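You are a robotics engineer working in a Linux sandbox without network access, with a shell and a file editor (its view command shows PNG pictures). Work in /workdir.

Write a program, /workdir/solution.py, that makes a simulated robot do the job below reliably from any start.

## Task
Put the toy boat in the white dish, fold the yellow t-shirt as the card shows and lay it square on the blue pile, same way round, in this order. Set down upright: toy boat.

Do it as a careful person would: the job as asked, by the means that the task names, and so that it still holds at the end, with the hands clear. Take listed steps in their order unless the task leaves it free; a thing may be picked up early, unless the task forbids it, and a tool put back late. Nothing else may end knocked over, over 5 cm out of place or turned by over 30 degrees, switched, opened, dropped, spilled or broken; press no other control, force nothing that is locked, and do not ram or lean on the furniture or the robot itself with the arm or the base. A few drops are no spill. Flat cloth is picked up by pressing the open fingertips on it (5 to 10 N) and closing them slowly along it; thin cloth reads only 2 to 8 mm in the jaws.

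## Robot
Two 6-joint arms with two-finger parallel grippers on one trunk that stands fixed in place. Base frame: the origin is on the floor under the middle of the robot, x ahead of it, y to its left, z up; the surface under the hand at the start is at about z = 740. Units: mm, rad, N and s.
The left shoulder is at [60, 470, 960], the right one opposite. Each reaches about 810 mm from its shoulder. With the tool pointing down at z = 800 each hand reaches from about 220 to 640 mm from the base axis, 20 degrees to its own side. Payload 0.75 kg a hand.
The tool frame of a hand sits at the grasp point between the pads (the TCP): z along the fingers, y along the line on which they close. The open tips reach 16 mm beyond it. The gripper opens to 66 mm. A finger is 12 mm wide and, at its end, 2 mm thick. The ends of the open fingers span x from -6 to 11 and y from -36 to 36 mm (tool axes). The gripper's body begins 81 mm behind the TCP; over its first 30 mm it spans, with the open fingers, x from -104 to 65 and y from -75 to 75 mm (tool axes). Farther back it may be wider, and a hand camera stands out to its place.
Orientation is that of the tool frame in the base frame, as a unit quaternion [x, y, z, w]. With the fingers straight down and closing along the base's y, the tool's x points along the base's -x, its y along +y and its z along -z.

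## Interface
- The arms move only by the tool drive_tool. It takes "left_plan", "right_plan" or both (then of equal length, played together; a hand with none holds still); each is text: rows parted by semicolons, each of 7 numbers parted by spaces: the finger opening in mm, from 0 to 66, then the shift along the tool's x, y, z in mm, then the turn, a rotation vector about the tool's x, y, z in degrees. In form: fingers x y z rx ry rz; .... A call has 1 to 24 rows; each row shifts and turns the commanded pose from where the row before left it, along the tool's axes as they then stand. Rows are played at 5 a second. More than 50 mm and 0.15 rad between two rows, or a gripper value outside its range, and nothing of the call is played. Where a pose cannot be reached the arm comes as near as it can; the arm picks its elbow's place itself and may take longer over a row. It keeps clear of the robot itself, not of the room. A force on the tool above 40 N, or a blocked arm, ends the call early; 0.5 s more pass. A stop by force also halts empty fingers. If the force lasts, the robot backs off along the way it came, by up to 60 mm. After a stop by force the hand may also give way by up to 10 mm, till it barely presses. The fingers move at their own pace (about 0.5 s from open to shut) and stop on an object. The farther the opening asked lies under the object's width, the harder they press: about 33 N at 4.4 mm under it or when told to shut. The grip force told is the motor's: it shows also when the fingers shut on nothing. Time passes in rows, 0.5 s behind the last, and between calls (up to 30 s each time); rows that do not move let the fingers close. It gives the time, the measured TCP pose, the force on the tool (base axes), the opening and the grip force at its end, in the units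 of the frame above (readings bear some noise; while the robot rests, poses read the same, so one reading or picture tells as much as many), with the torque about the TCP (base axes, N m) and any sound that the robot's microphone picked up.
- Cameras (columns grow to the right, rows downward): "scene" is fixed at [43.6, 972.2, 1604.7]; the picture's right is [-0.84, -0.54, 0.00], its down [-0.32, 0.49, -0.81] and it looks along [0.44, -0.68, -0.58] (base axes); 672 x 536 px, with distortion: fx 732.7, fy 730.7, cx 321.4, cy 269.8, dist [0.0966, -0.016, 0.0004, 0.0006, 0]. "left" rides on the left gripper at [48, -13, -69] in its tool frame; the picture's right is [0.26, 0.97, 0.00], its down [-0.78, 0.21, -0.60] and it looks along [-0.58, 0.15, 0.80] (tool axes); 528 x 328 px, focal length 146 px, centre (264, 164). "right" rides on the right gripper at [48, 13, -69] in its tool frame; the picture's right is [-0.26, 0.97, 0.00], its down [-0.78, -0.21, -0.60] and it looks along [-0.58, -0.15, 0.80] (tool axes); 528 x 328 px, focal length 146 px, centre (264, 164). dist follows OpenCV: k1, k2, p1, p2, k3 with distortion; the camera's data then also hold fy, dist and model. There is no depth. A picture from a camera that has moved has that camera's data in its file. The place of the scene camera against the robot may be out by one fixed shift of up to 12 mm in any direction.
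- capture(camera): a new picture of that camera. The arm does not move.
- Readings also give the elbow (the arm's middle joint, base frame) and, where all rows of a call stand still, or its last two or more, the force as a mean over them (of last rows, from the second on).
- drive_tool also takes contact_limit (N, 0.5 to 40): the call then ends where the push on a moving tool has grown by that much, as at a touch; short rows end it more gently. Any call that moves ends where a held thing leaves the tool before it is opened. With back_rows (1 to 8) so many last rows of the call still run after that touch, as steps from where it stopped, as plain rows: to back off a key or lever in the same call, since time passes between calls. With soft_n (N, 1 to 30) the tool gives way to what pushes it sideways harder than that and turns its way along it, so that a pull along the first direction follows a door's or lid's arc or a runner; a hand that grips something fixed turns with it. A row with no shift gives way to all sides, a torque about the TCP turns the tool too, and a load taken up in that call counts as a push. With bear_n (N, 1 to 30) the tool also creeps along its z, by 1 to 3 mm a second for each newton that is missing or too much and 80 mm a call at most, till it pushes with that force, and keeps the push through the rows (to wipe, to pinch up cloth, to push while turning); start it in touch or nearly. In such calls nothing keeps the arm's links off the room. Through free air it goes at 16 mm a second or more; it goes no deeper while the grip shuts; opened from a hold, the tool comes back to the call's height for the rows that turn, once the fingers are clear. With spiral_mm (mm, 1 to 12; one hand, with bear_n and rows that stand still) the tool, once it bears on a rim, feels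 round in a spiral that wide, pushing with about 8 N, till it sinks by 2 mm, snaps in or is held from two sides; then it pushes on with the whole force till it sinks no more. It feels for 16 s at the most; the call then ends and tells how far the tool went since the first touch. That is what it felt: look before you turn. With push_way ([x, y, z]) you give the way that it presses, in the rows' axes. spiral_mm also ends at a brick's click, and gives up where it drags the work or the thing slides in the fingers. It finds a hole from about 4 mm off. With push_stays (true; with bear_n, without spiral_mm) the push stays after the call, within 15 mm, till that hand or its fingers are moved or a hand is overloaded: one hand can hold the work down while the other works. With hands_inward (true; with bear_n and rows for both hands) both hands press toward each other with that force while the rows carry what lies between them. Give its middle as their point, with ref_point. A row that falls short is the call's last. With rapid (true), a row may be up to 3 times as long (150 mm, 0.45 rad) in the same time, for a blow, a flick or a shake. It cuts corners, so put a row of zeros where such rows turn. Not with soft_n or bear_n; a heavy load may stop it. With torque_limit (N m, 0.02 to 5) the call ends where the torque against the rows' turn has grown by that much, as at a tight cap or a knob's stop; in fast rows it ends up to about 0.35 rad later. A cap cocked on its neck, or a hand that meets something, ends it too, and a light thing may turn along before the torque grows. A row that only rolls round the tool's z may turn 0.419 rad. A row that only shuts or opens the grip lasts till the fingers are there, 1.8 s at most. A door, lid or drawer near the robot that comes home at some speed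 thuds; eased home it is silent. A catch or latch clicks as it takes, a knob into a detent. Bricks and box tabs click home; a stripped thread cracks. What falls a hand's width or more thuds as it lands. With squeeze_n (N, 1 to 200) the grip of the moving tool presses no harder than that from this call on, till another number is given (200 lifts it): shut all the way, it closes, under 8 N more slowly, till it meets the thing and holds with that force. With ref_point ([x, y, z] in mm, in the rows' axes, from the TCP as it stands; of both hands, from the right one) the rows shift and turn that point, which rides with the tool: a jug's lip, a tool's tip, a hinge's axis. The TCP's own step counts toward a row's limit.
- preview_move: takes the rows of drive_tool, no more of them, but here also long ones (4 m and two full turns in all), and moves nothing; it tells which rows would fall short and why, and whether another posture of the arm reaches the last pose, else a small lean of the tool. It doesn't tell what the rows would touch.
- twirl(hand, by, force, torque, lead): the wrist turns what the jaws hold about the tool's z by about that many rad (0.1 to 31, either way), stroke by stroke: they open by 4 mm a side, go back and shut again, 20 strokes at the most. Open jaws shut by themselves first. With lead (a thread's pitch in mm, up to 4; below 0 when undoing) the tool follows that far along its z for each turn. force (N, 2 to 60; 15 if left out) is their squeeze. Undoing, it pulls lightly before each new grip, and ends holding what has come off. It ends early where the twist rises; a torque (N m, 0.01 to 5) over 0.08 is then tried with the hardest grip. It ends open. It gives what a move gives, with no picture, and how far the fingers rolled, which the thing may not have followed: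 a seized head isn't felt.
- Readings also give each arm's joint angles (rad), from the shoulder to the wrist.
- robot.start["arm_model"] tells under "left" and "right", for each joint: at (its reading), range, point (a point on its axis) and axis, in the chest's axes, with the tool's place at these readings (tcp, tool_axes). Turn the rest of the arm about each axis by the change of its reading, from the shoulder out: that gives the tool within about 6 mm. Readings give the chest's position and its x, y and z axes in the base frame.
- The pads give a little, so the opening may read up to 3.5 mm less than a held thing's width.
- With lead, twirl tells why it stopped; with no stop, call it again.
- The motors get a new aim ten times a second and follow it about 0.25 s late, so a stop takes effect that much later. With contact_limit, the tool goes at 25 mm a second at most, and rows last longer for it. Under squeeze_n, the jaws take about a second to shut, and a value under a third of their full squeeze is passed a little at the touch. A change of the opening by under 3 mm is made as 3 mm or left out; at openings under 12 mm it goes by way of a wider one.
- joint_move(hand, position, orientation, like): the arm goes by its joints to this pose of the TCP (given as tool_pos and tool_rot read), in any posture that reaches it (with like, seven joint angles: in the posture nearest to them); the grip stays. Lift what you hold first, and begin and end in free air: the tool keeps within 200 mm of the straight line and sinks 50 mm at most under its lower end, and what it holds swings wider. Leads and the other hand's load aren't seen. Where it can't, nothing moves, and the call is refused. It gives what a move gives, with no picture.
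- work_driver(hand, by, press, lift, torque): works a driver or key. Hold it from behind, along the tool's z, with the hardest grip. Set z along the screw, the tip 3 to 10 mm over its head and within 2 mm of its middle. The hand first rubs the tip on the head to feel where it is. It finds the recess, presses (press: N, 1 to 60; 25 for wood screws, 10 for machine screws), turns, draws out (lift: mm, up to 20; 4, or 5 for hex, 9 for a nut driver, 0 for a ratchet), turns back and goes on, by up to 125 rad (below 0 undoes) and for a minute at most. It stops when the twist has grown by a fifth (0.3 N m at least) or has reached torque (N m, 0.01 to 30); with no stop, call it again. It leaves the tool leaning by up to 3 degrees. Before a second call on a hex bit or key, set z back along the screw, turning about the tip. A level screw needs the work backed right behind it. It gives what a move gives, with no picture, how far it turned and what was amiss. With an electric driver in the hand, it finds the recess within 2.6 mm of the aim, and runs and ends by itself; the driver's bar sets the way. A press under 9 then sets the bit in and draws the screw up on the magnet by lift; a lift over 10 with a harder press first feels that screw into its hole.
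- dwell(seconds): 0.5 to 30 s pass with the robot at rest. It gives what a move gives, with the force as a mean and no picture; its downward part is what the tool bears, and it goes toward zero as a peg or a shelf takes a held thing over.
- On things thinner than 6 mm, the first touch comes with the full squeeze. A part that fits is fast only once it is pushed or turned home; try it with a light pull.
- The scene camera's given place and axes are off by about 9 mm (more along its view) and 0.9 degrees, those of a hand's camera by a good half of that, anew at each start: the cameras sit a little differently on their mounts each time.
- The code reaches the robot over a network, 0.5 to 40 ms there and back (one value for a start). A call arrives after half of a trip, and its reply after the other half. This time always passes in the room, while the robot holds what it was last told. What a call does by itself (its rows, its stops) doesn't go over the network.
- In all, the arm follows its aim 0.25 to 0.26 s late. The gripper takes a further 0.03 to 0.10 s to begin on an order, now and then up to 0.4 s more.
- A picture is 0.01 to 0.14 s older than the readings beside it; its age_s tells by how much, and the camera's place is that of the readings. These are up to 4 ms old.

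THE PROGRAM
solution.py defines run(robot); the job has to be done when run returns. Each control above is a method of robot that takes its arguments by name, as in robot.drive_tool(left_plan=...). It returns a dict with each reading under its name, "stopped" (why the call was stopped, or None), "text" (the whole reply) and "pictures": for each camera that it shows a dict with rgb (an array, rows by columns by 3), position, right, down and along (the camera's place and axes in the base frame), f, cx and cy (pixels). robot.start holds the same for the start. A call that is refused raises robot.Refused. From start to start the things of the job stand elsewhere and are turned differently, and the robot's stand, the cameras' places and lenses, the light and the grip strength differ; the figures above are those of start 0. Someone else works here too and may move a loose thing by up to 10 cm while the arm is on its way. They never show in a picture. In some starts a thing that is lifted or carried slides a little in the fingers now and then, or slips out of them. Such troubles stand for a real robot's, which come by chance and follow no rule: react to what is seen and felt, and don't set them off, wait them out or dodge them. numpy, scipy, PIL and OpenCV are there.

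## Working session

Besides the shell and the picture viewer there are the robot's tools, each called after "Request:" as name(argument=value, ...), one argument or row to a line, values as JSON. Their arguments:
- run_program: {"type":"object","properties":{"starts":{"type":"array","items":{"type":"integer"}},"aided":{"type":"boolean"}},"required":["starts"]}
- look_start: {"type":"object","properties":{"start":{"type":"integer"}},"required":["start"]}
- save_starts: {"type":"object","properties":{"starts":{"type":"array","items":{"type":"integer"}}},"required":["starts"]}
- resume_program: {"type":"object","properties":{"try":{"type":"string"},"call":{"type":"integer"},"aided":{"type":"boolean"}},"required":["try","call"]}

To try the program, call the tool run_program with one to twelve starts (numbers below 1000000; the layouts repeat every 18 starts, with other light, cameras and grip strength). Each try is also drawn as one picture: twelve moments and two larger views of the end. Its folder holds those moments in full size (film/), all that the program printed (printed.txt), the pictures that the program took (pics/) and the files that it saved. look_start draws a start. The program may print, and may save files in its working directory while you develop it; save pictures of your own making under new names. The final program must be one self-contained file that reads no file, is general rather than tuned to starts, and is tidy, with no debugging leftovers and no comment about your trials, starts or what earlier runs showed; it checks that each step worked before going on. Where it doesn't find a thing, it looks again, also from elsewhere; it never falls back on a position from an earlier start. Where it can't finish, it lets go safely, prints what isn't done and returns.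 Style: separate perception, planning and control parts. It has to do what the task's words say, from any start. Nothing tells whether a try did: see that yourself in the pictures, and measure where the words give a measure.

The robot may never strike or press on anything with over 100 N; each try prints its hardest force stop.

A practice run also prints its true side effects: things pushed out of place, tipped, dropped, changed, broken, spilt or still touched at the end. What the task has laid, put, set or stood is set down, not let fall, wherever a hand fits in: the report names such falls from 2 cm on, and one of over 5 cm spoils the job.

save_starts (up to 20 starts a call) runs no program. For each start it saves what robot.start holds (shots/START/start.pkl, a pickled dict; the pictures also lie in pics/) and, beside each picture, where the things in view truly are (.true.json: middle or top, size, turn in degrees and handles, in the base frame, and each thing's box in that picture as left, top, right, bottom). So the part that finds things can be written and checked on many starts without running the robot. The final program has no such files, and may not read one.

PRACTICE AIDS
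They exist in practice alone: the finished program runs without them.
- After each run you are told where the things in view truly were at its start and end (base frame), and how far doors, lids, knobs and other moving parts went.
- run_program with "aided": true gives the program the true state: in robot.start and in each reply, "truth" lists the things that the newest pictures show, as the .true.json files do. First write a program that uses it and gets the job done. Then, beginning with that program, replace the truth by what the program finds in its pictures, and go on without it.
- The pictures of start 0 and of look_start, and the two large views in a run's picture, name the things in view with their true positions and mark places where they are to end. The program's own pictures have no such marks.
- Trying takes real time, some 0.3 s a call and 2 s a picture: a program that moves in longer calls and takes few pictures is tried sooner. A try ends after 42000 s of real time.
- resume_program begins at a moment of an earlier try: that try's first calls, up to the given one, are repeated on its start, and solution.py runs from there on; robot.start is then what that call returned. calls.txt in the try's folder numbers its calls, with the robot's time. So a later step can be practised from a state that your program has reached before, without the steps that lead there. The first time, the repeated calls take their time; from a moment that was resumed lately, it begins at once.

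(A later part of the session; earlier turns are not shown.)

```bash
cd /workdir/dev; cat src/p55_clothplan.py; cat exp.py
```

```text
# ======================================================================================
# Planning: where the shirt is laid
# ======================================================================================

PINCH_REACH = 720.0
EDGE_INSET = 12.0
FOLD_AT = 229.0
PULL = 105.0
HEAP_AREA, OPEN_AREA = 45000.0, 86000.0
ROUNDED_EDGE = np.array([5.0, 12.0])
NEAT_EDGE, NEAT_OVERHANG, NEAT_TURN = 25.0, 15.0, 0.16
SHIRT_FOOTPRINT = traced([(0, 52), (45, 135), (110, 222), (190, 195), (180, 158), (430, 156), (430, -156),
                          (180, -158), (190, -195), (110, -222), (45, -135), (0, -52)], 30)
STRIP_FOOTPRINT = traced([(15, 55), (45, 85), (430, 90), (440, 0), (430, -158), (45, -135), (15, -55)], 30)
STRIP_REACHES = [("left", (420, 70), 672), ("right", (420, -70), 695), ("right", (385, -146), 705)]


def spare_reach(hand, tips):
    """How much farther from its shoulder the hand could bring its fingertips; less so close to the trunk."""
    tips = np.asarray(tips)
    height = tips[..., 2] - TABLE_Z
    most = np.interp(height, [0, 50, 160, 260, 360, 460, 520], [722, 752, 778, 778, 768, 740, 718])
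    cramped = np.maximum(270 - 0.3 * height - tips[..., 0], 0) * (tips[..., 2] < TRUNK_TOP)
    return most - 1.7 * cramped - norm(tips[..., :2] - SHOULDER[hand][:2])


def shift_into_reach(tips):
    """The same small shift added to all of {hand: point}, so that the hands get there."""
    shift = np.zeros(3)
    for _ in range(20):
        for hand, tip in tips.items():
            spare = spare_reach(hand, tip + shift)
            shift[:2] -= 0.5 * min(spare, 0) * unit(spare_reach(hand, tip + shift + np.eye(2, 3)) - spare)
            shift[0] += max(215 - (tip + shift)[0], 0) * (tip[2] < TRUNK_TOP + 20)
    return {hand: tip + shift for hand, tip in tips.items()}


def free_table(room):
    """For each cell of the ROOM grid, how far cloth lying there is from harm."""
    return np.minimum.reduce([room.pile.distance(ROOM.xy), room.dish.distance(ROOM.xy) - 12,
                              room.card.distance(ROOM.xy) - 10, ROOM.depth(ROOM.fill(room.table)) + 30,
                              ROOM.xy[..., 0] - TRUNK_FACE])


def margins(room, origins, yaw, footprint, reaches):
    """For each origin, the room to spare round a footprint and in the (hand, point, distance) reaches."""
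    spare = [ROOM.sample(free_table(room), origins[:, None] + turned(footprint, yaw), -100.0).min(axis=1)]
    spare += [most - norm(origins + turned(point, yaw) - SHOULDER[hand][:2]) for hand, point, most in reaches]
    return -10 * np.logaddexp.reduce(-np.array(spare) / 10)


def best_frame(room, grid, yaws, footprint, reaches):
    """Of the frames with an origin on the grid and one of the yaws (degrees), the one with most to spare, and how much."""
    origins, yaws = grid.xy.reshape(-1, 2), np.radians(yaws)
    spare = np.array([margins(room, origins, yaw, footprint, reaches) for yaw in yaws])
    best_yaw, best_origin = np.unravel_index(spare.argmax(), spare.shape)
    print('best_frame', origins[best_origin], np.degrees(yaws[best_yaw]), spare.max())  #DBG
    return Frame(origins[best_origin], yaws[best_yaw]), spare.max()


def plan_open_lay(room):
    """Where a shirt that hangs from two tips first touches the table; it is laid from there along -u."""
    footprint = traced([(-350, 250), (-290, 250), (-240, 175), (-90, 175), (-90, -175), (-240, -175),
                        (-290, -250), (-350, -250)], 30)
    return best_frame(room, Grid((480, -340), (660, 0), 10), np.arange(-15, 31, 5), footprint,
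                      [("left", (0, 200), 735), ("right", (0, -200), 735),
                       ("left", (-110, 150), 690), ("right", (-110, -150), 690)])[0]


def plan_hem_swap(room):
    """Where the hem is put down so that either hand reaches either corner; u points away from the body."""
    footprint = traced([(20, 170), (20, -170), (-250, -170), (-250, 170), (20, 170)], 30)
    return best_frame(room, Grid((340, -140), (460, 60), 10), np.arange(70, 101, 5), footprint,
                      [(hand, (0, v), PINCH_REACH) for hand in HANDS for v in (-150, 150)] + [("left", (-180, 150), 750)])[0]


def plan_sleeve_grasps(cloth, room, outward, luck):
    """The two tips of the cloth that are likeliest its sleeves: sharp, far apart and away from the hem.

    A heap's largest lobe is rather the collar. Laid down, a shirt has what hung lowest farthest `outward`:
    the hem if it lies open, a sleeve if it lies doubled. `luck` varies the choice.
    """
    tips, hem, area = cloth.tips(0.06), cloth.stitched_edge(), CLOTH.area(cloth.mask)
    worth = np.array([400 * sharpness + luck() for _, _, sharpness in tips])
    points = np.array([tip for tip, _, _ in tips]).reshape(-1, 2)
    end = (cloth.points @ outward).max()
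    broad = np.ptp(cloth.points[cloth.points @ outward > end - 60] @ left_of(outward)) > 165
    hem_ahead = np.sum(hem @ outward > end - 100)
    hem_aside = len(hem) >= 28 and hem_ahead < 0.7 * len(hem)
    if len(tips) < 2:
        return None
    if area < HEAP_AREA:
        worth[np.argmin([np.sum(norm(cloth.points - point) < 100) for point in points])] -= 120
    elif broad and not hem_aside and (area > OPEN_AREA or hem_ahead > 35):
        worth -= np.interp(end - points @ outward, [130, 220], [300, 0])
    else:
        from_hem = np.minimum(cKDTree(hem).query(points)[0], 250) if hem_aside else 0.0
        worth[np.argmax(points @ outward + worth + 0.5 * from_hem)] += 330

    def score(pair):
        left, right = points[list(pair)]
        return worth[list(pair)].sum() + norm(left - right) + 0.1 * (left - right)[1]

    for pair in sorted(itertools.permutations(range(len(tips)), 2), key=score, reverse=True):
        grasps = {hand: off_the_things(room, Grasp(points[k] + direction(tips[k][1]) * 16, tips[k][1]))
                  for hand, k in zip(HANDS, pair)}
        if None not in grasps.values() and takeable(room, grasps):
            return grasps
    return None


def plan_hem_grasps(cloth, room, frame, face_up):
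    """The hem's corners, each for the hand that has to hold it if the shirt is to be laid face down; or None."""
    corners = {}
    for hand in HANDS:
        side = MIRROR[hand] if face_up else -MIRROR[hand]
        outward = frame.yaw + side * np.pi / 4
        near = norm(cloth.points - frame.world((LENGTH, side * HALF_WIDTH))) < 110
        if not near.any():
            return None
        corners[hand] = Grasp(cloth.farthest(direction(outward), near, 24), outward + np.pi)
    grasps = {hand: off_the_things(room, corner) for hand, corner in corners.items()}
    wide = norm(corners["left"].point - corners["right"].point) > 1.6 * HALF_WIDTH
    return grasps if wide and None not in grasps.values() else None


def takeable(room, grasps):
    """Whether both hands can pinch at their grasps at once, without crossing."""
    apart = grasps["left"].point - grasps["right"].point
    return (all(norm(grasp.point - SHOULDER[hand][:2]) < PINCH_REACH for hand, grasp in grasps.items())
            and apart[1] > -80 and norm(apart) > 140 and pinch_poses(room, grasps, TABLE_Z) is not None)


def fold_line(u):
    """How far from the shirt's middle its sides are folded in. The hem's half is narrower, to stay hidden."""
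    return np.interp(u, [150, 420], [93, 80])


def folded_in(point):
    """Where a pinched point of the shirt's side has to be taken, with what the pinch and the bend use up."""
    u, v = point
    return np.array([u - 2, np.sign(v) * (fold_line(u) - 26 - 0.44 * (abs(v) - fold_line(u)))])


def plan_strip(room, frame, sleeve):
    """Where to draw the shirt by its left side, so that both hands reach what the later folds need.

    A long pull is best, as it unrolls a right sleeve that lies tucked under.
    """
    shifts = Grid((-40, 0), (70, 150), 5).xy.reshape(-1, 2)
    best, best_score = frame, -np.inf
    for turn in np.radians(np.arange(-6, 11, 2)):
        pulls = shifts[(np.abs(shifts[:, 0]) <= 10 + 0.6 * shifts[:, 1]) & (shifts[:, 1] + turn * LENGTH >= 0)]
        origins, yaw = frame.world(pulls), frame.yaw + turn
        hem_down = spare_reach("left", at_height(origins + turned((40, 66), yaw), TABLE_Z + 44))
        off_dish = room.dish.distance(origins[:, None] + turned(SIDE_SEAM + (20, 0), yaw)).min(axis=1) - 8
        off_trunk = [(origins[:, 0] - 235) / 3, (origins[:, 0] + turned(sleeve, yaw)[0] - 212) / 1.5]
        spares = [margins(room, origins, yaw, STRIP_FOOTPRINT, STRIP_REACHES), hem_down / 2, off_dish, *off_trunk]
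        score = np.minimum(spares, 0).sum(axis=0) - np.abs(pulls - (0, PULL)) @ (0.05, 0.2) - 40 * abs(turn)
        if score.max() > best_score:
            best, best_score = Frame(origins[score.argmax()], yaw), score.max()
    print('strip', frame, frame.local(best.centre), round(np.degrees(best.yaw - frame.yaw)), round(best_score))  #DBG
    return best


def hem_path(frame, tip, yaw):
    """Points that take a pinched corner of the hem over toward the collar.

    Jaws that close across the strip leave a loop of slack, so such a hand stops earlier.
    """
    start, v = frame.local(tip)
    end = 2 * (FOLD_AT + 16 + 30 * np.cos(yaw - frame.yaw) ** 2) - start
    share, heights = np.array([0.04, 0.2, 0.45, 0.68, 0.88, 1.0]), np.array([30, 80, 112, 112, 76, 44])
    return np.column_stack([frame.world([(start + (end - start) * t, v) for t in share]), TABLE_Z + heights])


def plan_fold_grasps(cloth, package):
    """Where the hands take the package by its fold: near enough to the sides to catch the flaps as well."""
    local, grasps = package.local(cloth.points), {}
    for hand in HANDS:
        side = -MIRROR[hand]
        v = side * (np.percentile(side * local[np.abs(local[:, 0] - package.size[0] / 2 + 45) < 15, 1], 99) - 23)
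        u = local[np.abs(local[:, 1] - v) < 8, 0].max() - 19
        grasps[hand] = Grasp(package.world((u, v)), package.yaw + np.pi, package.yaw - side * np.pi / 2)
    return grasps


def laying_paths(frame, package, grasps):
    """For each hand, the (u, v, height) on the pile that lay the hanging package down taut, collar first."""
    grips = {hand: (frame.local(grasp.point)[0] - 3, package.local(grasp.point)[1] - 4 * MIRROR[hand])
             for hand, grasp in grasps.items()}
    collar = 49 + np.mean([length for length, _ in grips.values()]) / 2
    paths = {}
    for hand, (length, v) in grips.items():
        first, last = collar - 9, collar - length
        paths[hand] = np.array([(first + 6, v, length + 36), (first, v, length + 4), ((first + last) / 2, v, length / 2 + 12),
                                (last + 16, v, 44), (last, v, 20)])
    return paths


def over_pile(pile, points):
    return np.concatenate([pile.world(points[..., :2]), PILE_TOP + points[..., 2:]], axis=-1)


def plan_pile_place(pile, paths):
    """The pile, shifted to its right as far as it takes for both hands to follow their paths over it."""
    for aside in np.arange(0.0, 240.0, 4.0):
        place = pile._replace(centre=pile.world((0, -aside)))
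        if all(spare_reach(hand, over_pile(place, path)).min() >= 0 for hand, path in paths.items()):
            return place
    raise Trouble("the pile is out of reach")


def pushing_poses(pile, place):
    """First and last pose of two spread fingertips that push the pile sideways to a place, and square with it."""
    way = np.sign(pile.local(place.centre)[1])
    axes = tool_axes(place.yaw - np.pi / 2, -0.35 * way)
    touch = -way * (place.size[1] / 2 + 11)
    return [tip_pose(at_height(point, TABLE_Z + 13), axes)
            for point in (pile.world((4, touch - 26 * way)), place.world((4, touch + 4 * way)))]


def worst_flaw(cloth, neckline, pile):
    """What is least neat about a shirt on the pile: (its share of what the task allows, what it is)."""
    package = folded_box(cloth.mask, pile.yaw)
    target = Box(pile.world((3, 0)), pile.yaw, pile.size + ROUNDED_EDGE)
    edges = target.distance(along_sides(package, 0).mean(axis=0))
    sides = cloth.depth(target.world([(u, side * target.size[1] / 2) for u in range(-70, 61, 10) for side in (1, -1)]))
    front_up = neckline is not None and len(cloth.emblem) > 20 and package.local(cloth.emblem)[:, 0].mean() < 0
    off_middle = abs((neckline - package.centre) @ left_of(direction(pile.yaw))) if front_up else np.inf
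    flaws = [(np.abs(package.size - target.size).max() / NEAT_EDGE, "it is not the size of the others"),
             (max(*np.abs(edges), *sides, *(-0.6 * sides)) / NEAT_EDGE, "its edges are not on the pile's"),
             (abs(package.yaw - pile.yaw) / NEAT_TURN, "it doesn't lie square on the pile"),
             (package.distance(cloth.points).max() / NEAT_OVERHANG, "something sticks out"),
             (off_middle / NEAT_EDGE, "its collar doesn't show in the middle")]
    print('  size', package.size - target.size, 'edges', edges, 'sides', sides.min(), sides.max(), 'neck', neckline is not None and package.local(neckline), np.array([f[0] * 100 for f in flaws]))  #DBG
    return max(flaws)


def plan_flat_lay(room):
    """The shirt's frame for folding: the hands must reach its hem, also once it has been drawn to the left."""
    def plan(pull):
        offset = pull * direction(1.3)
        return best_frame(room, Grid((200, -420), (330, -200), 6), np.arange(16, 44, 3),
                          np.vstack([SHIRT_FOOTPRINT, STRIP_FOOTPRINT + offset]),
                          [("left", (10, 146), 725), ("left", (415, 140), PINCH_REACH), ("right", (420, -146), PINCH_REACH)]
                          + [(hand, offset + point, most + 25) for hand, point, most in STRIP_REACHES])

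    return max(map(plan, (110, 80, 50)), key=lambda option: min(option[1], 5))[0]


import sys; sys.path.insert(0,'/workdir/dev')
from harness import *
from core import *
from viz import *
import traceback,core
class _Room:
    def __new__(c,*a): return Room(*(a[:3]+a[-1:]))
class _U(pickle.Unpickler):
    def find_class(s,m,n): return _Room if n=='Room' else super().find_class(m,n)
def unp(f): return _U(open(f,'rb')).load()
WORK=Grid((120,-460),(720,480),1.25)
def overview(B,R,tag,c=-140,z=745):
    S=[]
    for x in (250,490):
        S+=B.look({'left':np.array([x,c+150,z]),'right':np.array([x,c-150,z])},400,0.0)
    save(B,R,tag,S,z); return S
def save(B,R,tag,S,z=745):
    m,q=mosaic(S,WORK,z); im=top(m,scale=170); axes(im,WORK); t=R.truth.get('yellow t-shirt')
    if t:
        for i,p in enumerate(t['own_corners']): dot(im,WORK,p,t=str(i))
        dot(im,WORK,t['neck'],t='n')
    cv2.imwrite(f'm_{tag}.png',im)
    slim=[]
    for s in S:
        import copy; s=copy.copy(s); s.colour=s.colour.astype(np.float16); s.free=s.free.astype(np.float16); slim.append(s)
    pickle.dump((slim,t,B.room),open(f's_{tag}.pkl','wb'))
    R.say(tag,{k:v for k,v in (t or {}).items() if k not in('box','name','corners')})
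def scene(R,tag):
    p=R.capture(camera='scene')['pictures']['scene']; cv2.imwrite(f'v_{tag}.png',np.asarray(p['rgb'])[...,::-1])
def prefix(robot,boat=True):
    R=Spy(robot); B=Bench(R); S=B.survey(); pickle.dump(B.dump+(R.truth,),open('survey.pkl','wb')); R.say('surveyed')
    pickle.dump((B.eyes.errors,B.eyes.free,B.eyes.tint,B.room),open('bench.pkl','wb'))
    if boat:
        try: BoatJob(B,S).run()
        except Exception: traceback.print_exc(file=sys.stdout)
        R.say('boat done',R.truth.get('toy boat'))
    return R,B,S
def keys(R):
    t=R.truth['yellow t-shirt']; return np.array(t['own_corners']),np.array(t['neck']),np.array(t['centre'])

def resumed(robot,src):
    R=Spy(robot); R.start=R.dwell(seconds=0.5); B=Bench(R)
    E,free,tint,B.room=unp(f'/workdir/runs/{src}/bench.pkl'); pickle.dump((E,free,tint,B.room),open('bench.pkl','wb'))
    B.arms.set_offsets({h:E[h][:6] for h in HANDS}); ey=Eyes.__new__(Eyes); ey.arms,ey.errors,ey.free,ey.tint=B.arms,E,free,tint; B.eyes=ey
    R.capture(camera='left'); R.capture(camera='right')
    return R,B,ClothHands(B)
def two(x,y,s,z): return {'left':np.array([x,y+s/2,z],float),'right':np.array([x,y-s/2,z],float)}
def arc(C,ends,height,step=22,n=6,zend=752):
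    t=C.tips(); L=[]
    for a in np.linspace(0,np.pi,n+1)[1:]:
        L.append(C.leg({h:at_height(t[h][:2]+(ends[h][:2]-t[h][:2])*(1-np.cos(a))/2,745+(zend-745)*min(1,2*a/np.pi)+(height[h] if isinstance(height,dict) else height)*np.sin(a)) for h in ends},step))
    return L
def near(B,R,tag,p=(400,-150),hand='right'):
    S=B.look({hand:np.array([p[0]-110,p[1],745.])},400,0.0)+B.look({hand:np.array([p[0]+110,p[1],745.])},400,0.0); save(B,R,tag,S); return S
def ymask(S,grid=WORK,z=748):
    m,q=mosaic(S,grid,z); return ndimage.binary_fill_holes(largest(grid.closed(grid.opened(is_yellow(m)&(q>0),3),4)))
def one(B,R,tag,p,d=330,hand='right',z=748):
    S=B.look({hand:at_height(p,745.)},d,0.0); save(B,R,tag,S,z); return S
V=lambda *a: np.array(a,float)
RUN=int(os.getcwd().split('/')[-1].split('_')[0]) if '_start' in os.getcwd() else 0
def show(R,tag,cl,S,B,marks=(),lines=()):
    G=Grid((120,-520),(720,420),1.5) if 'pile' not in tag and len(tag)!=2 else Grid(B.room.pile.centre-(160,250),B.room.pile.centre+(160,250),0.8); m,q=mosaic(S,G,cl.z if hasattr(cl,'z') else 750); im=top(m,scale=170); axes(im,G); t=R.truth.get('yellow t-shirt')
    if t:
        for i,p in enumerate(t['own_corners']): dot(im,G,p,t=str(i))
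        dot(im,G,t['neck'],t='n')
    for p in marks: dot(im,G,p,(255,0,0),3)
    for L in lines:
        for p in L: dot(im,G,p,(0,150,0),1)
    cv2.imwrite(f'm_{tag}.png',im); import copy; slim=[]
    for s in S:
        s=copy.copy(s); s.colour=s.colour.astype(np.float16); s.free=s.free.astype(np.float16); slim.append(s)
    pickle.dump((slim,t,B.room),open(f's_{tag}.pkl','wb'))
    R.say(tag,*[(t or {}).get(k) for k in('own_corners','neck','top_z')])
def load(f):
    S,t,room=unp(f'/workdir/runs/{f}.pkl')
    for s in S: s.colour=s.colour.astype(np.float32); s.free=s.free.astype(np.float32)
    return S,t,room

def hook(R,B):
    n=[0]
    def sh(tag,cl,marks=(),lines=()):
        n[0]+=1; show(R,f'{n[0]:02d}{tag}',cl,cl.shots,B,marks,lines)
    def sc(tag):
        n[0]+=1; scene(R,f'{n[0]:02d}{tag}'); t=R.truth.get('yellow t-shirt') or {}
        R.say(tag,t.get('own_corners'),t.get('neck'),*[B.arms.tip(h) for h in HANDS],list(B.arms.opening.values()))
    def hs(tag):
        S=[B.eyes.shoot(h) for h in HANDS]; pickle.dump((S,R.truth.get('yellow t-shirt'),B.room),open(f'h_{tag}.pkl','wb'))
    DBG.show=sh; DBG.scene=sc; DBG.R=R; DBG.hands=hs
def stereo(R,B,tag='st'):
    p=B.room.pile; S=[]
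    for u,v,dyaw in ((-70,60,0),(-70,-60,0),(0,0,0),(-110,0,0)):
        S+=B.look({'left':at_height(p.world((u,v)),800.)},290,p.yaw+dyaw)
    show(R,tag,None,S,B); R.say('pile',R.truth.get('folded blue t-shirt'))

def whole(robot,attempts=1,variant=None,stop=None,force=(),real=1e9):
    R=Spy(robot); R.limit=real; n=[0]
    def judge(share,flaw):
        n[0]+=1; R.say('JUDGE',n[0],round(share,2),flaw)
        if n[0]>=attempts: core.PATIENCE_S=1.
        return 9. if n[0]==1 and R.no in force else share
    DBG.judge=judge; DBG.R=R; DBG.variant=R.no%3 if variant is None else variant; DBG.lift_first=R.no%2
    def surveyed():
        B=DBG.bench; hook(R,B); pickle.dump((B.eyes.errors,B.eyes.free,B.eyes.tint,B.room),open('bench.pkl','wb')); R.say('surveyed',B.room.pile,R.truth.get('folded blue t-shirt'))
    DBG.surveyed=surveyed; DBG.trace=lambda: traceback.print_exc(file=sys.stdout)
    if stop: core.fold_and_stack=stop
    try: core.run(R)
    except Exception: traceback.print_exc(file=sys.stdout)
    try:
        B=DBG.bench
        if not stop: stereo(R,B); B.withdraw()
    except Exception: traceback.print_exc(file=sys.stdout)
    R.say('end',R.truth.get('toy boat'))

def letgo(K,pile):
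    hands,arms=K.hands,K.arms; g=dict(arms.goal)
    def at(u,z): return {h:moved(g[h],at_height(turned((u,0),pile.yaw),z)) for h in HANDS}
    room=min(tip_of(g[h])[0] for h in HANDS)-212
    if DBG.variant==1: arms.move(Leg(grips=dict.fromkeys(HANDS,24.)),Leg(),Leg(at(-14,6),step=15),Leg(at(-min(45,room),9),step=15))
    else: arms.move(Leg(grips=dict.fromkeys(HANDS,24.)),Leg(),Leg(at(-20,2),dict.fromkeys(HANDS,60.),step=10),Leg(at(-min(30,room),10),step=10))
    hands.release(opening=arms.grip['left'])
def after(K):
    B,arms,R=K.bench,K.arms,DBG.R; p=B.room.pile; ax=tool_axes(p.yaw)
    P=lambda u,v,z: {'left':tip_pose(at_height(p.world((u,v)),PILE_TOP+z),ax)}
    stereo(R,B,'sa')
    B.travel(P(0,40,80),{'left':40.})
    for u in (10,-35,-80):
        for v in (40,-40):
            arms.move(Leg(P(u,v,60)),Leg(P(u,v,8),step=20),Leg()); print('pat',p.local(arms.tip('left'))-(u,v),arms.tip('left')[2]-PILE_TOP,arms.force['left'])
            arms.move(Leg(P(u,v,60),step=30))
    stereo(R,B,'sb')
    B.travel(P(-20,35,80),{'left':50.})
    for v in (38,-38):
        end=max(-122,214-p.centre[0]+10)
        arms.move(Leg(P(-45,v,60)),Leg(P(-45,v,25),step=20),Leg(P(end,v,25),step=12),Leg()); print('stroke',p.local(arms.tip('left')),arms.tip('left')[2]-PILE_TOP)
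        arms.move(Leg(P(end,v,65),step=30))
    stereo(R,B,'sc')
DBG.letgo=letgo; DBG.after=after
```

```bash
cd /workdir/dev; cat src/p70_cloth.py src/p75_spread.py src/p20_control.py
```

```text
# ======================================================================================
# The job: handling cloth
# ======================================================================================

MIDDLE = np.array([400.0, -120.0])
EMPTY, THIN_PINCH = 0.85, 1.5


class ClothHands:
    """Pinches, carries and lets go of cloth with one hand or both.

    `tips` and `axes` hold where the last planned leg leaves each hand that grips the cloth.
    """

    def __init__(self, bench):
        self.bench, self.arms = bench, bench.arms
        self.tips, self.axes = {}, {}

    def _press_and_shut(self, poses, opening, firmly):
        """Presses the open fingertips on the cloth and shuts them; leaning ones slide ahead as they press."""
        arms = self.arms
        poses = {hand: moved(pose, at_height(pose.R[:, 2], 0) * -15) for hand, pose in poses.items()}
        self.bench.travel({h: moved(pose, UP * 45) for h, pose in poses.items()}, dict.fromkeys(poses, opening))
        arms.move(Leg({h: moved(pose, UP * 16) for h, pose in poses.items()}, step=15))
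        if any(arms.tip(hand)[2] > tip_of(pose)[2] + 32 for hand, pose in poses.items()):
            raise Mishap("something is in the fingers' way")
        arms.settle(list(poses), tries=1)
        arms.move(Leg({h: moved(pose, -UP * 2) for h, pose in poses.items()}, step=9))
        arms.move(Leg(grips=dict.fromkeys(poses, opening), rows=4), bear_n=10.0 if firmly else 7.0)
        t0 = arms.time  #DBG
        steps = np.linspace(opening, SHUT, int(np.ceil(opening / (6 if firmly else 9))) + 1)[1:]
        easing = 0.4 if firmly else 1.1
        arms.move(*(Leg({h: moved(pose, UP * (easing * k - 1)) for h, pose in poses.items()}, dict.fromkeys(poses, grip))
                    for k, grip in enumerate([*steps, SHUT])))
        print('  shut %.1f' % (arms.time - t0), *[(h, arms.opening[h], arms.robot.last[h + '_grasp_force'], tip_of(poses[h]), arms.tip(h) - tip_of(poses[h]), round(np.degrees(yaw_of(poses[h].R))), round(np.degrees(np.arccos(-poses[h].R[2, 2])))) for h in poses], 'FIRM' * firmly)  #DBG
        for hand in poses:
            arms.book_creep(hand)
            self.tips[hand], self.axes[hand] = tip_of(arms.goal[hand]), arms.goal[hand].R
        self.bench.busy = set(self.tips)

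    def _pinch_poses(self, grasps, z):
        """Poses for both hands, or for one at a time where the grasps lie close; then the first leans out of the way."""
        room = self.bench.room
        poses = pinch_poses(room, grasps, z, {hand: self.arms.goal[hand] for hand in self.tips})
        if poses is None and all(pinch_choices(room, hand, grasp, z) for hand, grasp in grasps.items()):
            if not self.tips:
                return pinch_poses(room, {"right": grasps["right"]}, z)
            (holder,), (grasp,) = self.tips, grasps.values()
            self.axes[holder] = leaned(self.arms.goal[holder], 0.55, heading(grasp.point - self.tips[holder][:2])).R
            self.carry(self.shift(UP * 20, 15))
            poses = pinch_poses(room, grasps, z, {holder: self.arms.goal[holder]})
        if poses is None:
            raise Mishap("the cloth is out of reach")
        return poses

    def pinch(self, grasps, opening=32.0, z=TABLE_Z):
        """Pinches up cloth with each hand at its grasp; one that stays empty tries harder, and a little farther in."""
        misses = {hand: 0 for hand in grasps if hand not in self.tips}
        while misses:
            if max(misses.values()) > 2:
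                raise Mishap("the fingers don't catch the cloth")
            poses = self._pinch_poses({hand: inside(grasps[hand], 11.0 * count, (0.0, 0.5, -0.5)[count])
                                       for hand, count in misses.items()}, z)
            count = max(misses[hand] for hand in poses)
            self._press_and_shut(poses, min(opening + 11.0 * count, OPEN), firmly=count > 0)
            self.release([hand for hand in poses if self.arms.opening[hand] < THIN_PINCH])
            misses = {hand: count + (hand in poses) for hand, count in misses.items() if hand not in self.tips}

    def leg(self, tips, step=30.0):
        """Takes the fingertips straight to {hand: point}."""
        self.tips.update(tips)
        return [Leg({hand: tip_pose(tip, self.axes[hand]) for hand, tip in tips.items()}, step=step)]

    def shift(self, by, step=30.0):
        return self.leg({hand: tip + by for hand, tip in self.tips.items()}, step)

    def span(self):
        return norm(self.tips["left"] - self.tips["right"])

    def lift_apart(self, height, span):
        """Raises both hands and draws them at least `span` apart."""
        out = unit(self.tips["left"] - self.tips["right"]) * max(span - self.span(), 0) / 2
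        return self.leg(shift_into_reach({hand: tip + UP * height - MIRROR[hand] * out for hand, tip in self.tips.items()}))

    def arc(self, ends, heights):
        """Takes the fingertips to {hand: point} on half an ellipse each, as a page is turned."""
        starts, legs = {hand: self.tips[hand] for hand in ends}, []
        self.axes = {hand: tool_axes(yaw_of(self.axes[hand])) for hand in ends}
        for angle in np.linspace(0, np.pi, 7)[1:]:
            share, tips = (1 - np.cos(angle)) / 2, {}
            for hand, start in starts.items():
                z = np.interp(angle, [0, np.pi / 2], [TABLE_Z + 5, ends[hand][2]]) + heights[hand] * np.sin(angle)
                tips[hand] = at_height(start * (1 - share) + ends[hand] * share, max(z, start[2]) if share < 0.6 else z)
            legs += self.leg(tips, 22)
        return legs

    def pair(self, frame, u, span, z, step, upright=False):
        """Takes both hands to either side of a frame's axis, turning them about their middle."""
        middle, apart = (self.tips["left"] + self.tips["right"]) / 2, self.tips["left"] - self.tips["right"]
        turn = wrap(frame.yaw + np.pi / 2 - heading(apart))
        pieces, legs = int(abs(turn) / 0.35) + 1, []
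        for t in np.arange(1, pieces + 1) / pieces:
            half = at_height(direction(heading(apart) + turn * t), 0) * (norm(apart) * (1 - t) + span * t) / 2
            centre = middle * (1 - t) + at_height(frame.world((u, 0)), z) * t
            tips = shift_into_reach({"left": centre + half, "right": centre - half})
            for hand in HANDS:
                self.axes[hand] = rot_z(turn / pieces) @ self.axes[hand]
                if upright:
                    natural = azimuth(hand, tips[hand])
                    self.axes[hand] = tool_axes(natural + np.clip(wrap(yaw_of(self.axes[hand]) - natural), -0.9, 0.9))
            legs += self.leg(tips, step)
        return legs

    def carry(self, *ways):
        """Plays lists of legs and checks that the cloth is still held."""
        if not self.arms.move(*itertools.chain(*ways)) or any(self.arms.opening[hand] < EMPTY for hand in self.tips):
            raise Mishap("the cloth slipped or the move was cut short")

    def release(self, hands=None, opening=28.0, away={}):
        """Opens the fingers and lifts them off, first a little way aside if `away` says so."""
        arms, hands = self.arms, list(self.tips) if hands is None else hands
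        if not hands:
            return
        aside = {hand: moved(arms.goal[hand], at_height(away.get(hand, (0, 0)), 0)) for hand in hands}
        arms.move(Leg(grips=dict.fromkeys(hands, opening)), Leg(),
                  *(Leg({hand: moved(aside[hand], UP * rise) for hand in hands}, step=step) for rise, step in ((6, 15), (70, 32))))
        for hand in hands:
            del self.tips[hand]
        self.bench.busy = set(self.tips)

    def true_up(self):
        """Works off each hand's sag and their common drift, but not the cloth's pull between them; gives what it added."""
        wanted = dict(self.tips)
        for _ in range(3):
            off = {hand: self.arms.tip(hand) - tip for hand, tip in wanted.items()}
            print('  true up', off)  #DBG
            drift = sum(off.values()) / 2
            if norm(drift[:2]) < 3 and abs((off["left"] - off["right"])[2]) < 2.5:
                break
            self.carry(self.leg({hand: self.tips[hand] - at_height(drift, off[hand][2]) for hand in wanted}))
        return {hand: self.tips[hand] - tip for hand, tip in wanted.items()}

    def put_down(self):
        """Lets go of whatever is held; cloth that hangs is first lowered onto the middle of the table."""
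        arms = self.arms
        holding = [hand for hand in self.tips if arms.opening[hand] > EMPTY and arms.tip(hand)[2] > TABLE_Z + 130]
        if holding:
            hand = max(holding, key=arms.opening.get)
            if other(hand) in self.tips:
                self.release([other(hand)])
            self.bench.travel({other(hand): parked(other(hand))})
            self.axes[hand] = tool_axes(azimuth(hand, MIDDLE))
            arms.move(*self.leg({hand: at_height(MIDDLE + (0, -60), max(arms.tip(hand)[2], TABLE_Z + 300))}),
                      *self.leg({hand: at_height(MIDDLE + (0, 60), TABLE_Z + 50)}))
        self.release()


# ======================================================================================
# The job: spreading the shirt out
# ======================================================================================

HEM_SPAN = 2 * HALF_WIDTH - 24
FREE_SPAN = 272.0
ROUNDS = 16


class Spreader:
    """Turns a heap into a shirt that lies flat and face down.

    Stretched between two of its tips and laid down, the shirt soon shows its hem.
    Held by the hem's corners, it hangs open.
    """

    def __init__(self, bench, hands):
        self.bench, self.hands, self.arms = bench, hands, bench.arms
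        self.flat, self.open = plan_flat_lay(bench.room), plan_open_lay(bench.room)
        self.last_lay, self.chance = self.open, np.random.default_rng(int(self.arms.time))

    def overview(self):
        shots = []
        for x in (275, 505):
            shots += self.bench.look({"left": (x, 40, TABLE_Z), "right": (x, -280, TABLE_Z)}, 400, 0.0)
        cloth = Cloth(shots, self.bench.room, TABLE_Z + 5)
        left_end = cloth.farthest((0, 1))
        if left_end[1] < 140:
            return cloth
        return Cloth(shots + self.bench.look({"left": at_height(left_end + (0, 30), TABLE_Z)}, 400, 0.0), self.bench.room, TABLE_Z + 5)

    def hang(self, frame, u, span, height, step):
        return self.hands.pair(frame, u, span, TABLE_Z + height, step, upright=True)

    def stretch(self, frame, u, height):
        """Draws the hands apart until the cloth between them holds them back; gives that distance."""
        hands, arms = self.hands, self.arms
        span = max(hands.span(), FREE_SPAN)
        hands.carry(hands.lift_apart(100, span), self.hang(frame, u, span, height, 44))
        for span in np.arange(span + 25, 600, 25):
            hands.carry(self.hang(frame, u, span, height, 30))
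            apart = norm(arms.tip("left") - arms.tip("right"))
            print('   stretch %.0f %.0f' % (span, apart))  #DBG
            if span - apart > 32:
                return apart + 6
        raise Mishap("there is no cloth between the hands")

    def open_up(self, cloth, whim):
        """Stretches the shirt between its likely sleeves and lays it down toward the robot."""
        hands, frame = self.hands, self.open
        grasps = plan_sleeve_grasps(cloth, self.bench.room, direction(self.last_lay.yaw), lambda: self.chance.normal(0, whim))
        if grasps is None:
            return self.gather(cloth)
        DBG.show('tips', cloth, [g.point for g in grasps.values()], [cloth.stitched_edge()])  #DBG
        hands.pinch(grasps)
        span = self.stretch(frame, -150, 460)
        DBG.scene('stretch')  #DBG
        hands.carry(*(self.hang(frame, u, max(span - slack, FREE_SPAN), height, step)
                      for u, height, slack, step in ((-10, 440, 0, 30), (0, 405, 0, 12), (-200, 160, 0, 42), (-320, 40, 30, 36))))
        hands.release()
        self.last_lay = frame

    def gather(self, cloth):
        """Takes a shirt that offers no two tips with one hand, and puts it down in the middle of the table."""
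        inner = cloth.points[cloth.depth(cloth.points) > 15]
        point = inner[np.argmin(norm(inner - MIDDLE) - 3 * np.minimum(self.bench.room.pile.distance(inner), 50))]
        self.hands.pinch({nearest_hand(point): Grasp(point, 0.0)}, 44)
        self.hands.carry(self.hands.shift(UP * 300))
        self.hands.put_down()

    def lay_flat(self, grasps):
        """Lets the shirt hang from its hem and lays it on the table, collar first."""
        hands, frame = self.hands, self.flat
        hands.pinch(grasps)
        apart = norm(grasps["left"].point - grasps["right"].point)
        span = np.clip(HEM_SPAN - 10, apart, 1.25 * apart) + 4
        hands.carry(hands.shift(UP * 70), self.hang(frame, 170, span, 380, 40),
                    self.hang(frame, 10, span, 465, 36), self.hang(frame, -10, span, 450, 12))
        DBG.scene('hem')  #DBG
        hands.carry(*(self.hang(frame, u, span, height, step)
                      for u, height, step in ((-5, 430, 20), (365, 40, 36), (390, 25, 25), (415, 7, 20))))
        hands.release(opening=24, away={hand: turned((8, -8 * MIRROR[hand]), frame.yaw) for hand in HANDS})
        self.last_lay = frame

    def swap_hem(self, grasps):
        """Turns the hem to where each hand reaches the other's corner; gives those grasps."""
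        hands, frame = self.hands, plan_hem_swap(self.bench.room)
        hands.pinch(grasps)
        hands.carry(hands.shift(UP * 70), *(self.hang(frame, u, HEM_SPAN, height, step) for u, height, step
                                            in ((-180, 400, 40), (-180, 220, 40), (-25, 35, 36), (0, 10, 20))))
        hands.release(opening=24)
        grasps = plan_hem_grasps(self.overview(), self.bench.room, Frame(frame.world((14 - LENGTH, 0)), frame.yaw), True)
        if grasps is None:
            raise Mishap("the hem has not come to lie open")
        return grasps

    def hang_by_hem(self, cloth, frame, face_up):
        """Lays the shirt flat if the hands can take its hem; tells whether they could."""
        room = self.bench.room
        grasps = plan_hem_grasps(cloth, room, frame, face_up)
        if grasps is None:
            return False
        DBG.show('hem', cloth, [g.point for g in grasps.values()], [frame.world(HEM_END)])  #DBG
        if not takeable(room, grasps):
            crossed = {other(hand): grasp for hand, grasp in grasps.items()}
            if not takeable(room, crossed):
                return False
            grasps = self.swap_hem(crossed)
        self.lay_flat(grasps)
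        return True

    def run(self):
        """Gives the frame of the shirt once it lies ready for folding."""
        hangs = stretches = 0
        for _ in range(ROUNDS):
            cloth = self.overview()
            face_up, whole = cloth.printed > 1200, cloth.fit(FLAT_OUTLINE, self.flat)
            print('whole', whole, round(cloth.agreement(FLAT_OUTLINE, whole), 2), near_frame(whole, self.flat))  #DBG
            if not face_up and cloth.agreement(FLAT_OUTLINE, whole) > 0.8 and near_frame(whole, self.flat):
                DBG.show('flat', cloth, [], [whole.world(FLAT_OUTLINE)])  #DBG
                return whole
            frame = cloth.fitted_hem() or cloth.stitched_hem() or (self.flat if hangs and self.last_lay is self.flat else None)
            print('hem fit', 'F' if cloth.fitted_hem() else 'S' if frame else '-', frame, 'print', cloth.printed)  #DBG
            hangs += 1
            try:
                if not (frame and hangs <= 2 and self.hang_by_hem(cloth, frame, face_up)):
                    hangs, stretches = 0, stretches + 1
                    self.open_up(cloth, 50.0 if stretches > 3 else 0.0)
            except Mishap as mishap:
                print("Looking at the shirt again:", mishap)
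                self.hands.put_down()
        raise Trouble("the shirt would not lie flat")


def near_frame(frame, wanted):
    ends = [(0, 0), (LENGTH, 0)]
    return norm(frame.world(ends) - wanted.world(ends)).max() < 55


# ======================================================================================
# Control
# ======================================================================================

OPEN, SHUT = 66.0, 0.0
ROWS_PER_CALL = 24
ROW_SHIFT, ROW_TURN = 46.0, 0.135
HAND_GAP = 14.0

Leg = namedtuple("Leg", "poses grips step rows", defaults=({}, {}, 44.0, 1))


class Arms:
    """Moves both hands to true poses.

    The robot takes steps relative to its last command, so that command is tracked here.
    `offset` holds the calibrated errors of the joint readings, `push` what is added to
    the commanded joints to overcome their friction. After a stop a hand is `adrift`: its
    command is known only roughly until it is anchored again.
    """

    def __init__(self, robot):
        self.robot = robot
        self.offset = {hand: np.zeros(6) for hand in HANDS}
        self.push = {hand: np.zeros(6) for hand in HANDS}
        self.grip = {hand: OPEN for hand in HANDS}
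        self.read, self.opening, self.force = {}, {}, {}
        self.adrift = set(HANDS)
        self._note(robot.start)
        self.command = dict(self.read)
        self.goal = dict(self.read)

    def _note(self, reply):
        self.time = reply["time_s"]
        for hand in HANDS:
            axes = Rotation.from_quat(reply[hand + "_tool_rot"]).as_matrix()
            self.read[hand] = Pose(np.array(reply[hand + "_tool_pos"], float), axes)
            self.opening[hand] = reply[hand + "_opening"]
            self.force[hand] = np.array(reply[hand + "_wrist_force"], float)

    def _shifted(self, hand, pose, change):
        q = inverse(hand, pose)
        return pose if q is None else forward(hand, q + change)

    def pose(self, hand):
        """Where the tool truly is."""
        return self._shifted(hand, self.read[hand], self.offset[hand])

    def tip(self, hand):
        return tip_of(self.pose(hand))

    def set_offsets(self, offset):
        self.offset = offset
        self.goal = {hand: self._shifted(hand, self.command[hand], offset[hand] - self.push[hand])
                     for hand in HANDS}

    def _row(self, hand, pose, grip):
        last = self.command[hand]
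        aim = self._shifted(hand, pose, self.push[hand] - self.offset[hand])
        shift = np.round(last.R.T @ (aim.p - last.p), 2)
        turn = np.round(np.degrees(to_rotvec(last.R.T @ aim.R)), 3)
        self.command[hand] = Pose(last.p + last.R @ shift, last.R @ from_rotvec(np.radians(turn)))
        return "%.1f %.2f %.2f %.2f %.3f %.3f %.3f" % (grip, *shift, *turn)

    @staticmethod
    def _count_rows(starts, ends, step, turn):
        return int(np.ceil(max([max(norm(ends[h].p - starts[h].p) / step,
                                    norm(to_rotvec(starts[h].R.T @ ends[h].R)) / turn) for h in ends] + [1])))

    def _feasible(self, poses, others):
        """The poses, leaned as far as the arms' reach and the other hand demand."""
        fixed = {hand: made_reachable(hand, pose) for hand, pose in poses.items()}
        if any(pose is None for pose in fixed.values()):
            print('UNREACHABLE', {h: (tip_of(p), p.R[:, 2]) for h, p in poses.items() if fixed[h] is None})  #DBG
            raise OutOfReach("a move would leave the arms' reach")
        fixed = kept_apart({**others, **fixed}, poses, min(hand_gap(*others.values()), HAND_GAP))
        if fixed is None:
            print('HANDS MEET', {h: tip_of(p) for h, p in poses.items()})  #DBG
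            raise OutOfReach("a move would make the hands meet")
        return {hand: fixed[hand] for hand in poses}

    def _interpolate(self, legs, rapid):
        """One (poses, grips) pair for each row; every pose is one that the arm can reach."""
        rows, poses, grips = [], dict(self.goal), dict(self.grip)
        most_shift, most_turn = np.array([ROW_SHIFT, ROW_TURN]) * (3 if rapid else 1)
        for leg in legs:
            starts, ends, grips = dict(poses), self._feasible(leg.poses, poses), {**grips, **leg.grips}
            count = max(leg.rows, self._count_rows(starts, ends, leg.step, 0.9 * most_turn))
            for t in np.arange(1, count + 1) / count:
                stop = self._feasible({hand: blend(starts[hand], ends[hand], t) for hand in ends}, poses)
                pieces = self._count_rows(poses, stop, most_shift, most_turn)
                rows += [({**poses, **{hand: blend(poses[hand], stop[hand], part) for hand in stop}}, grips)
                         for part in np.arange(1, pieces + 1) / pieces]
                poses = rows[-1][0]
        return rows

    def move(self, *legs, **options):
        """Plays the legs one after the other; False if the robot stopped or fell short on the way."""
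        hands = [h for h in HANDS if any(h in leg.poses or h in leg.grips for leg in legs)]
        if any(leg.step > ROW_SHIFT for leg in legs):
            options["rapid"] = True
        rows = self._interpolate(legs, "rapid" in options)
        for first in range(0, len(rows), ROWS_PER_CALL):
            part = rows[first:first + ROWS_PER_CALL]
            plans = {hand + "_plan": ";".join(self._row(hand, poses[hand], grips[hand]) for poses, grips in part)
                     for hand in hands}
            reply = self.robot.drive_tool(**plans, **options)
            self._note(reply)
            self.goal, self.grip = part[-1]
            short = [hand for hand in hands if hand + " hand out of reach" in reply["text"]]
            self.adrift.update(short)
            if 'out of reach' in reply['text']: print('TEXT', short, [l for l in reply['text'].split('\n') if 'out of reach' in l])  #DBG
            if reply["stopped"] or any(norm(self.tip(hand) - tip_of(self.goal[hand])) > 30 for hand in short):
                for hand in hands:
                    self._restart_from_reading(hand)
                return False
        return True

    def _restart_from_reading(self, hand):
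        self.adrift.add(hand)
        self.command[hand] = self.read[hand]
        self.goal[hand] = self.pose(hand)
        self.push[hand] = np.zeros(6)

    def book_creep(self, hand):
        """Takes the level way that a pressing move has crept into the tracked command."""
        crept = at_height(self.tip(hand) - tip_of(self.goal[hand]), 0)
        self.goal[hand], self.command[hand] = moved(self.goal[hand], crept), moved(self.command[hand], crept)
        self.adrift.add(hand)

    def go(self, poses, step=44.0):
        """A straight move that ends at rest."""
        return self.move(Leg(poses, step=step), Leg())

    def anchor(self, hand, pose):
        """A move in free air to an absolute pose, which makes the tracked command exact."""
        aim = self._shifted(hand, pose, -self.offset[hand])
        self._note(self.robot.joint_move(hand=hand, position=aim.p.tolist(),
                                         orientation=Rotation.from_matrix(aim.R).as_quat().tolist()))
        self.command[hand], self.goal[hand], self.push[hand] = aim, pose, np.zeros(6)
        self.adrift.discard(hand)

    def settle(self, hands, tolerance=2.0, tries=3):
        """Works off what friction leaves between the goal and the true fingertips."""
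        for _ in range(tries):
            off = [h for h in hands if norm(self.tip(h) - tip_of(self.goal[h])) > tolerance]
            if not off:
                return
            for hand in off:
                error = inverse(hand, self.goal[hand]) - inverse(hand, self.pose(hand))
                self.push[hand] = np.clip(self.push[hand] + error, -0.035, 0.035)
            self.move(Leg({hand: self.goal[hand] for hand in off}))

    def capture(self, hand):
        return Shot(hand, self.robot.capture(camera=hand)["pictures"][hand], self.read[hand], self.opening[hand])
```

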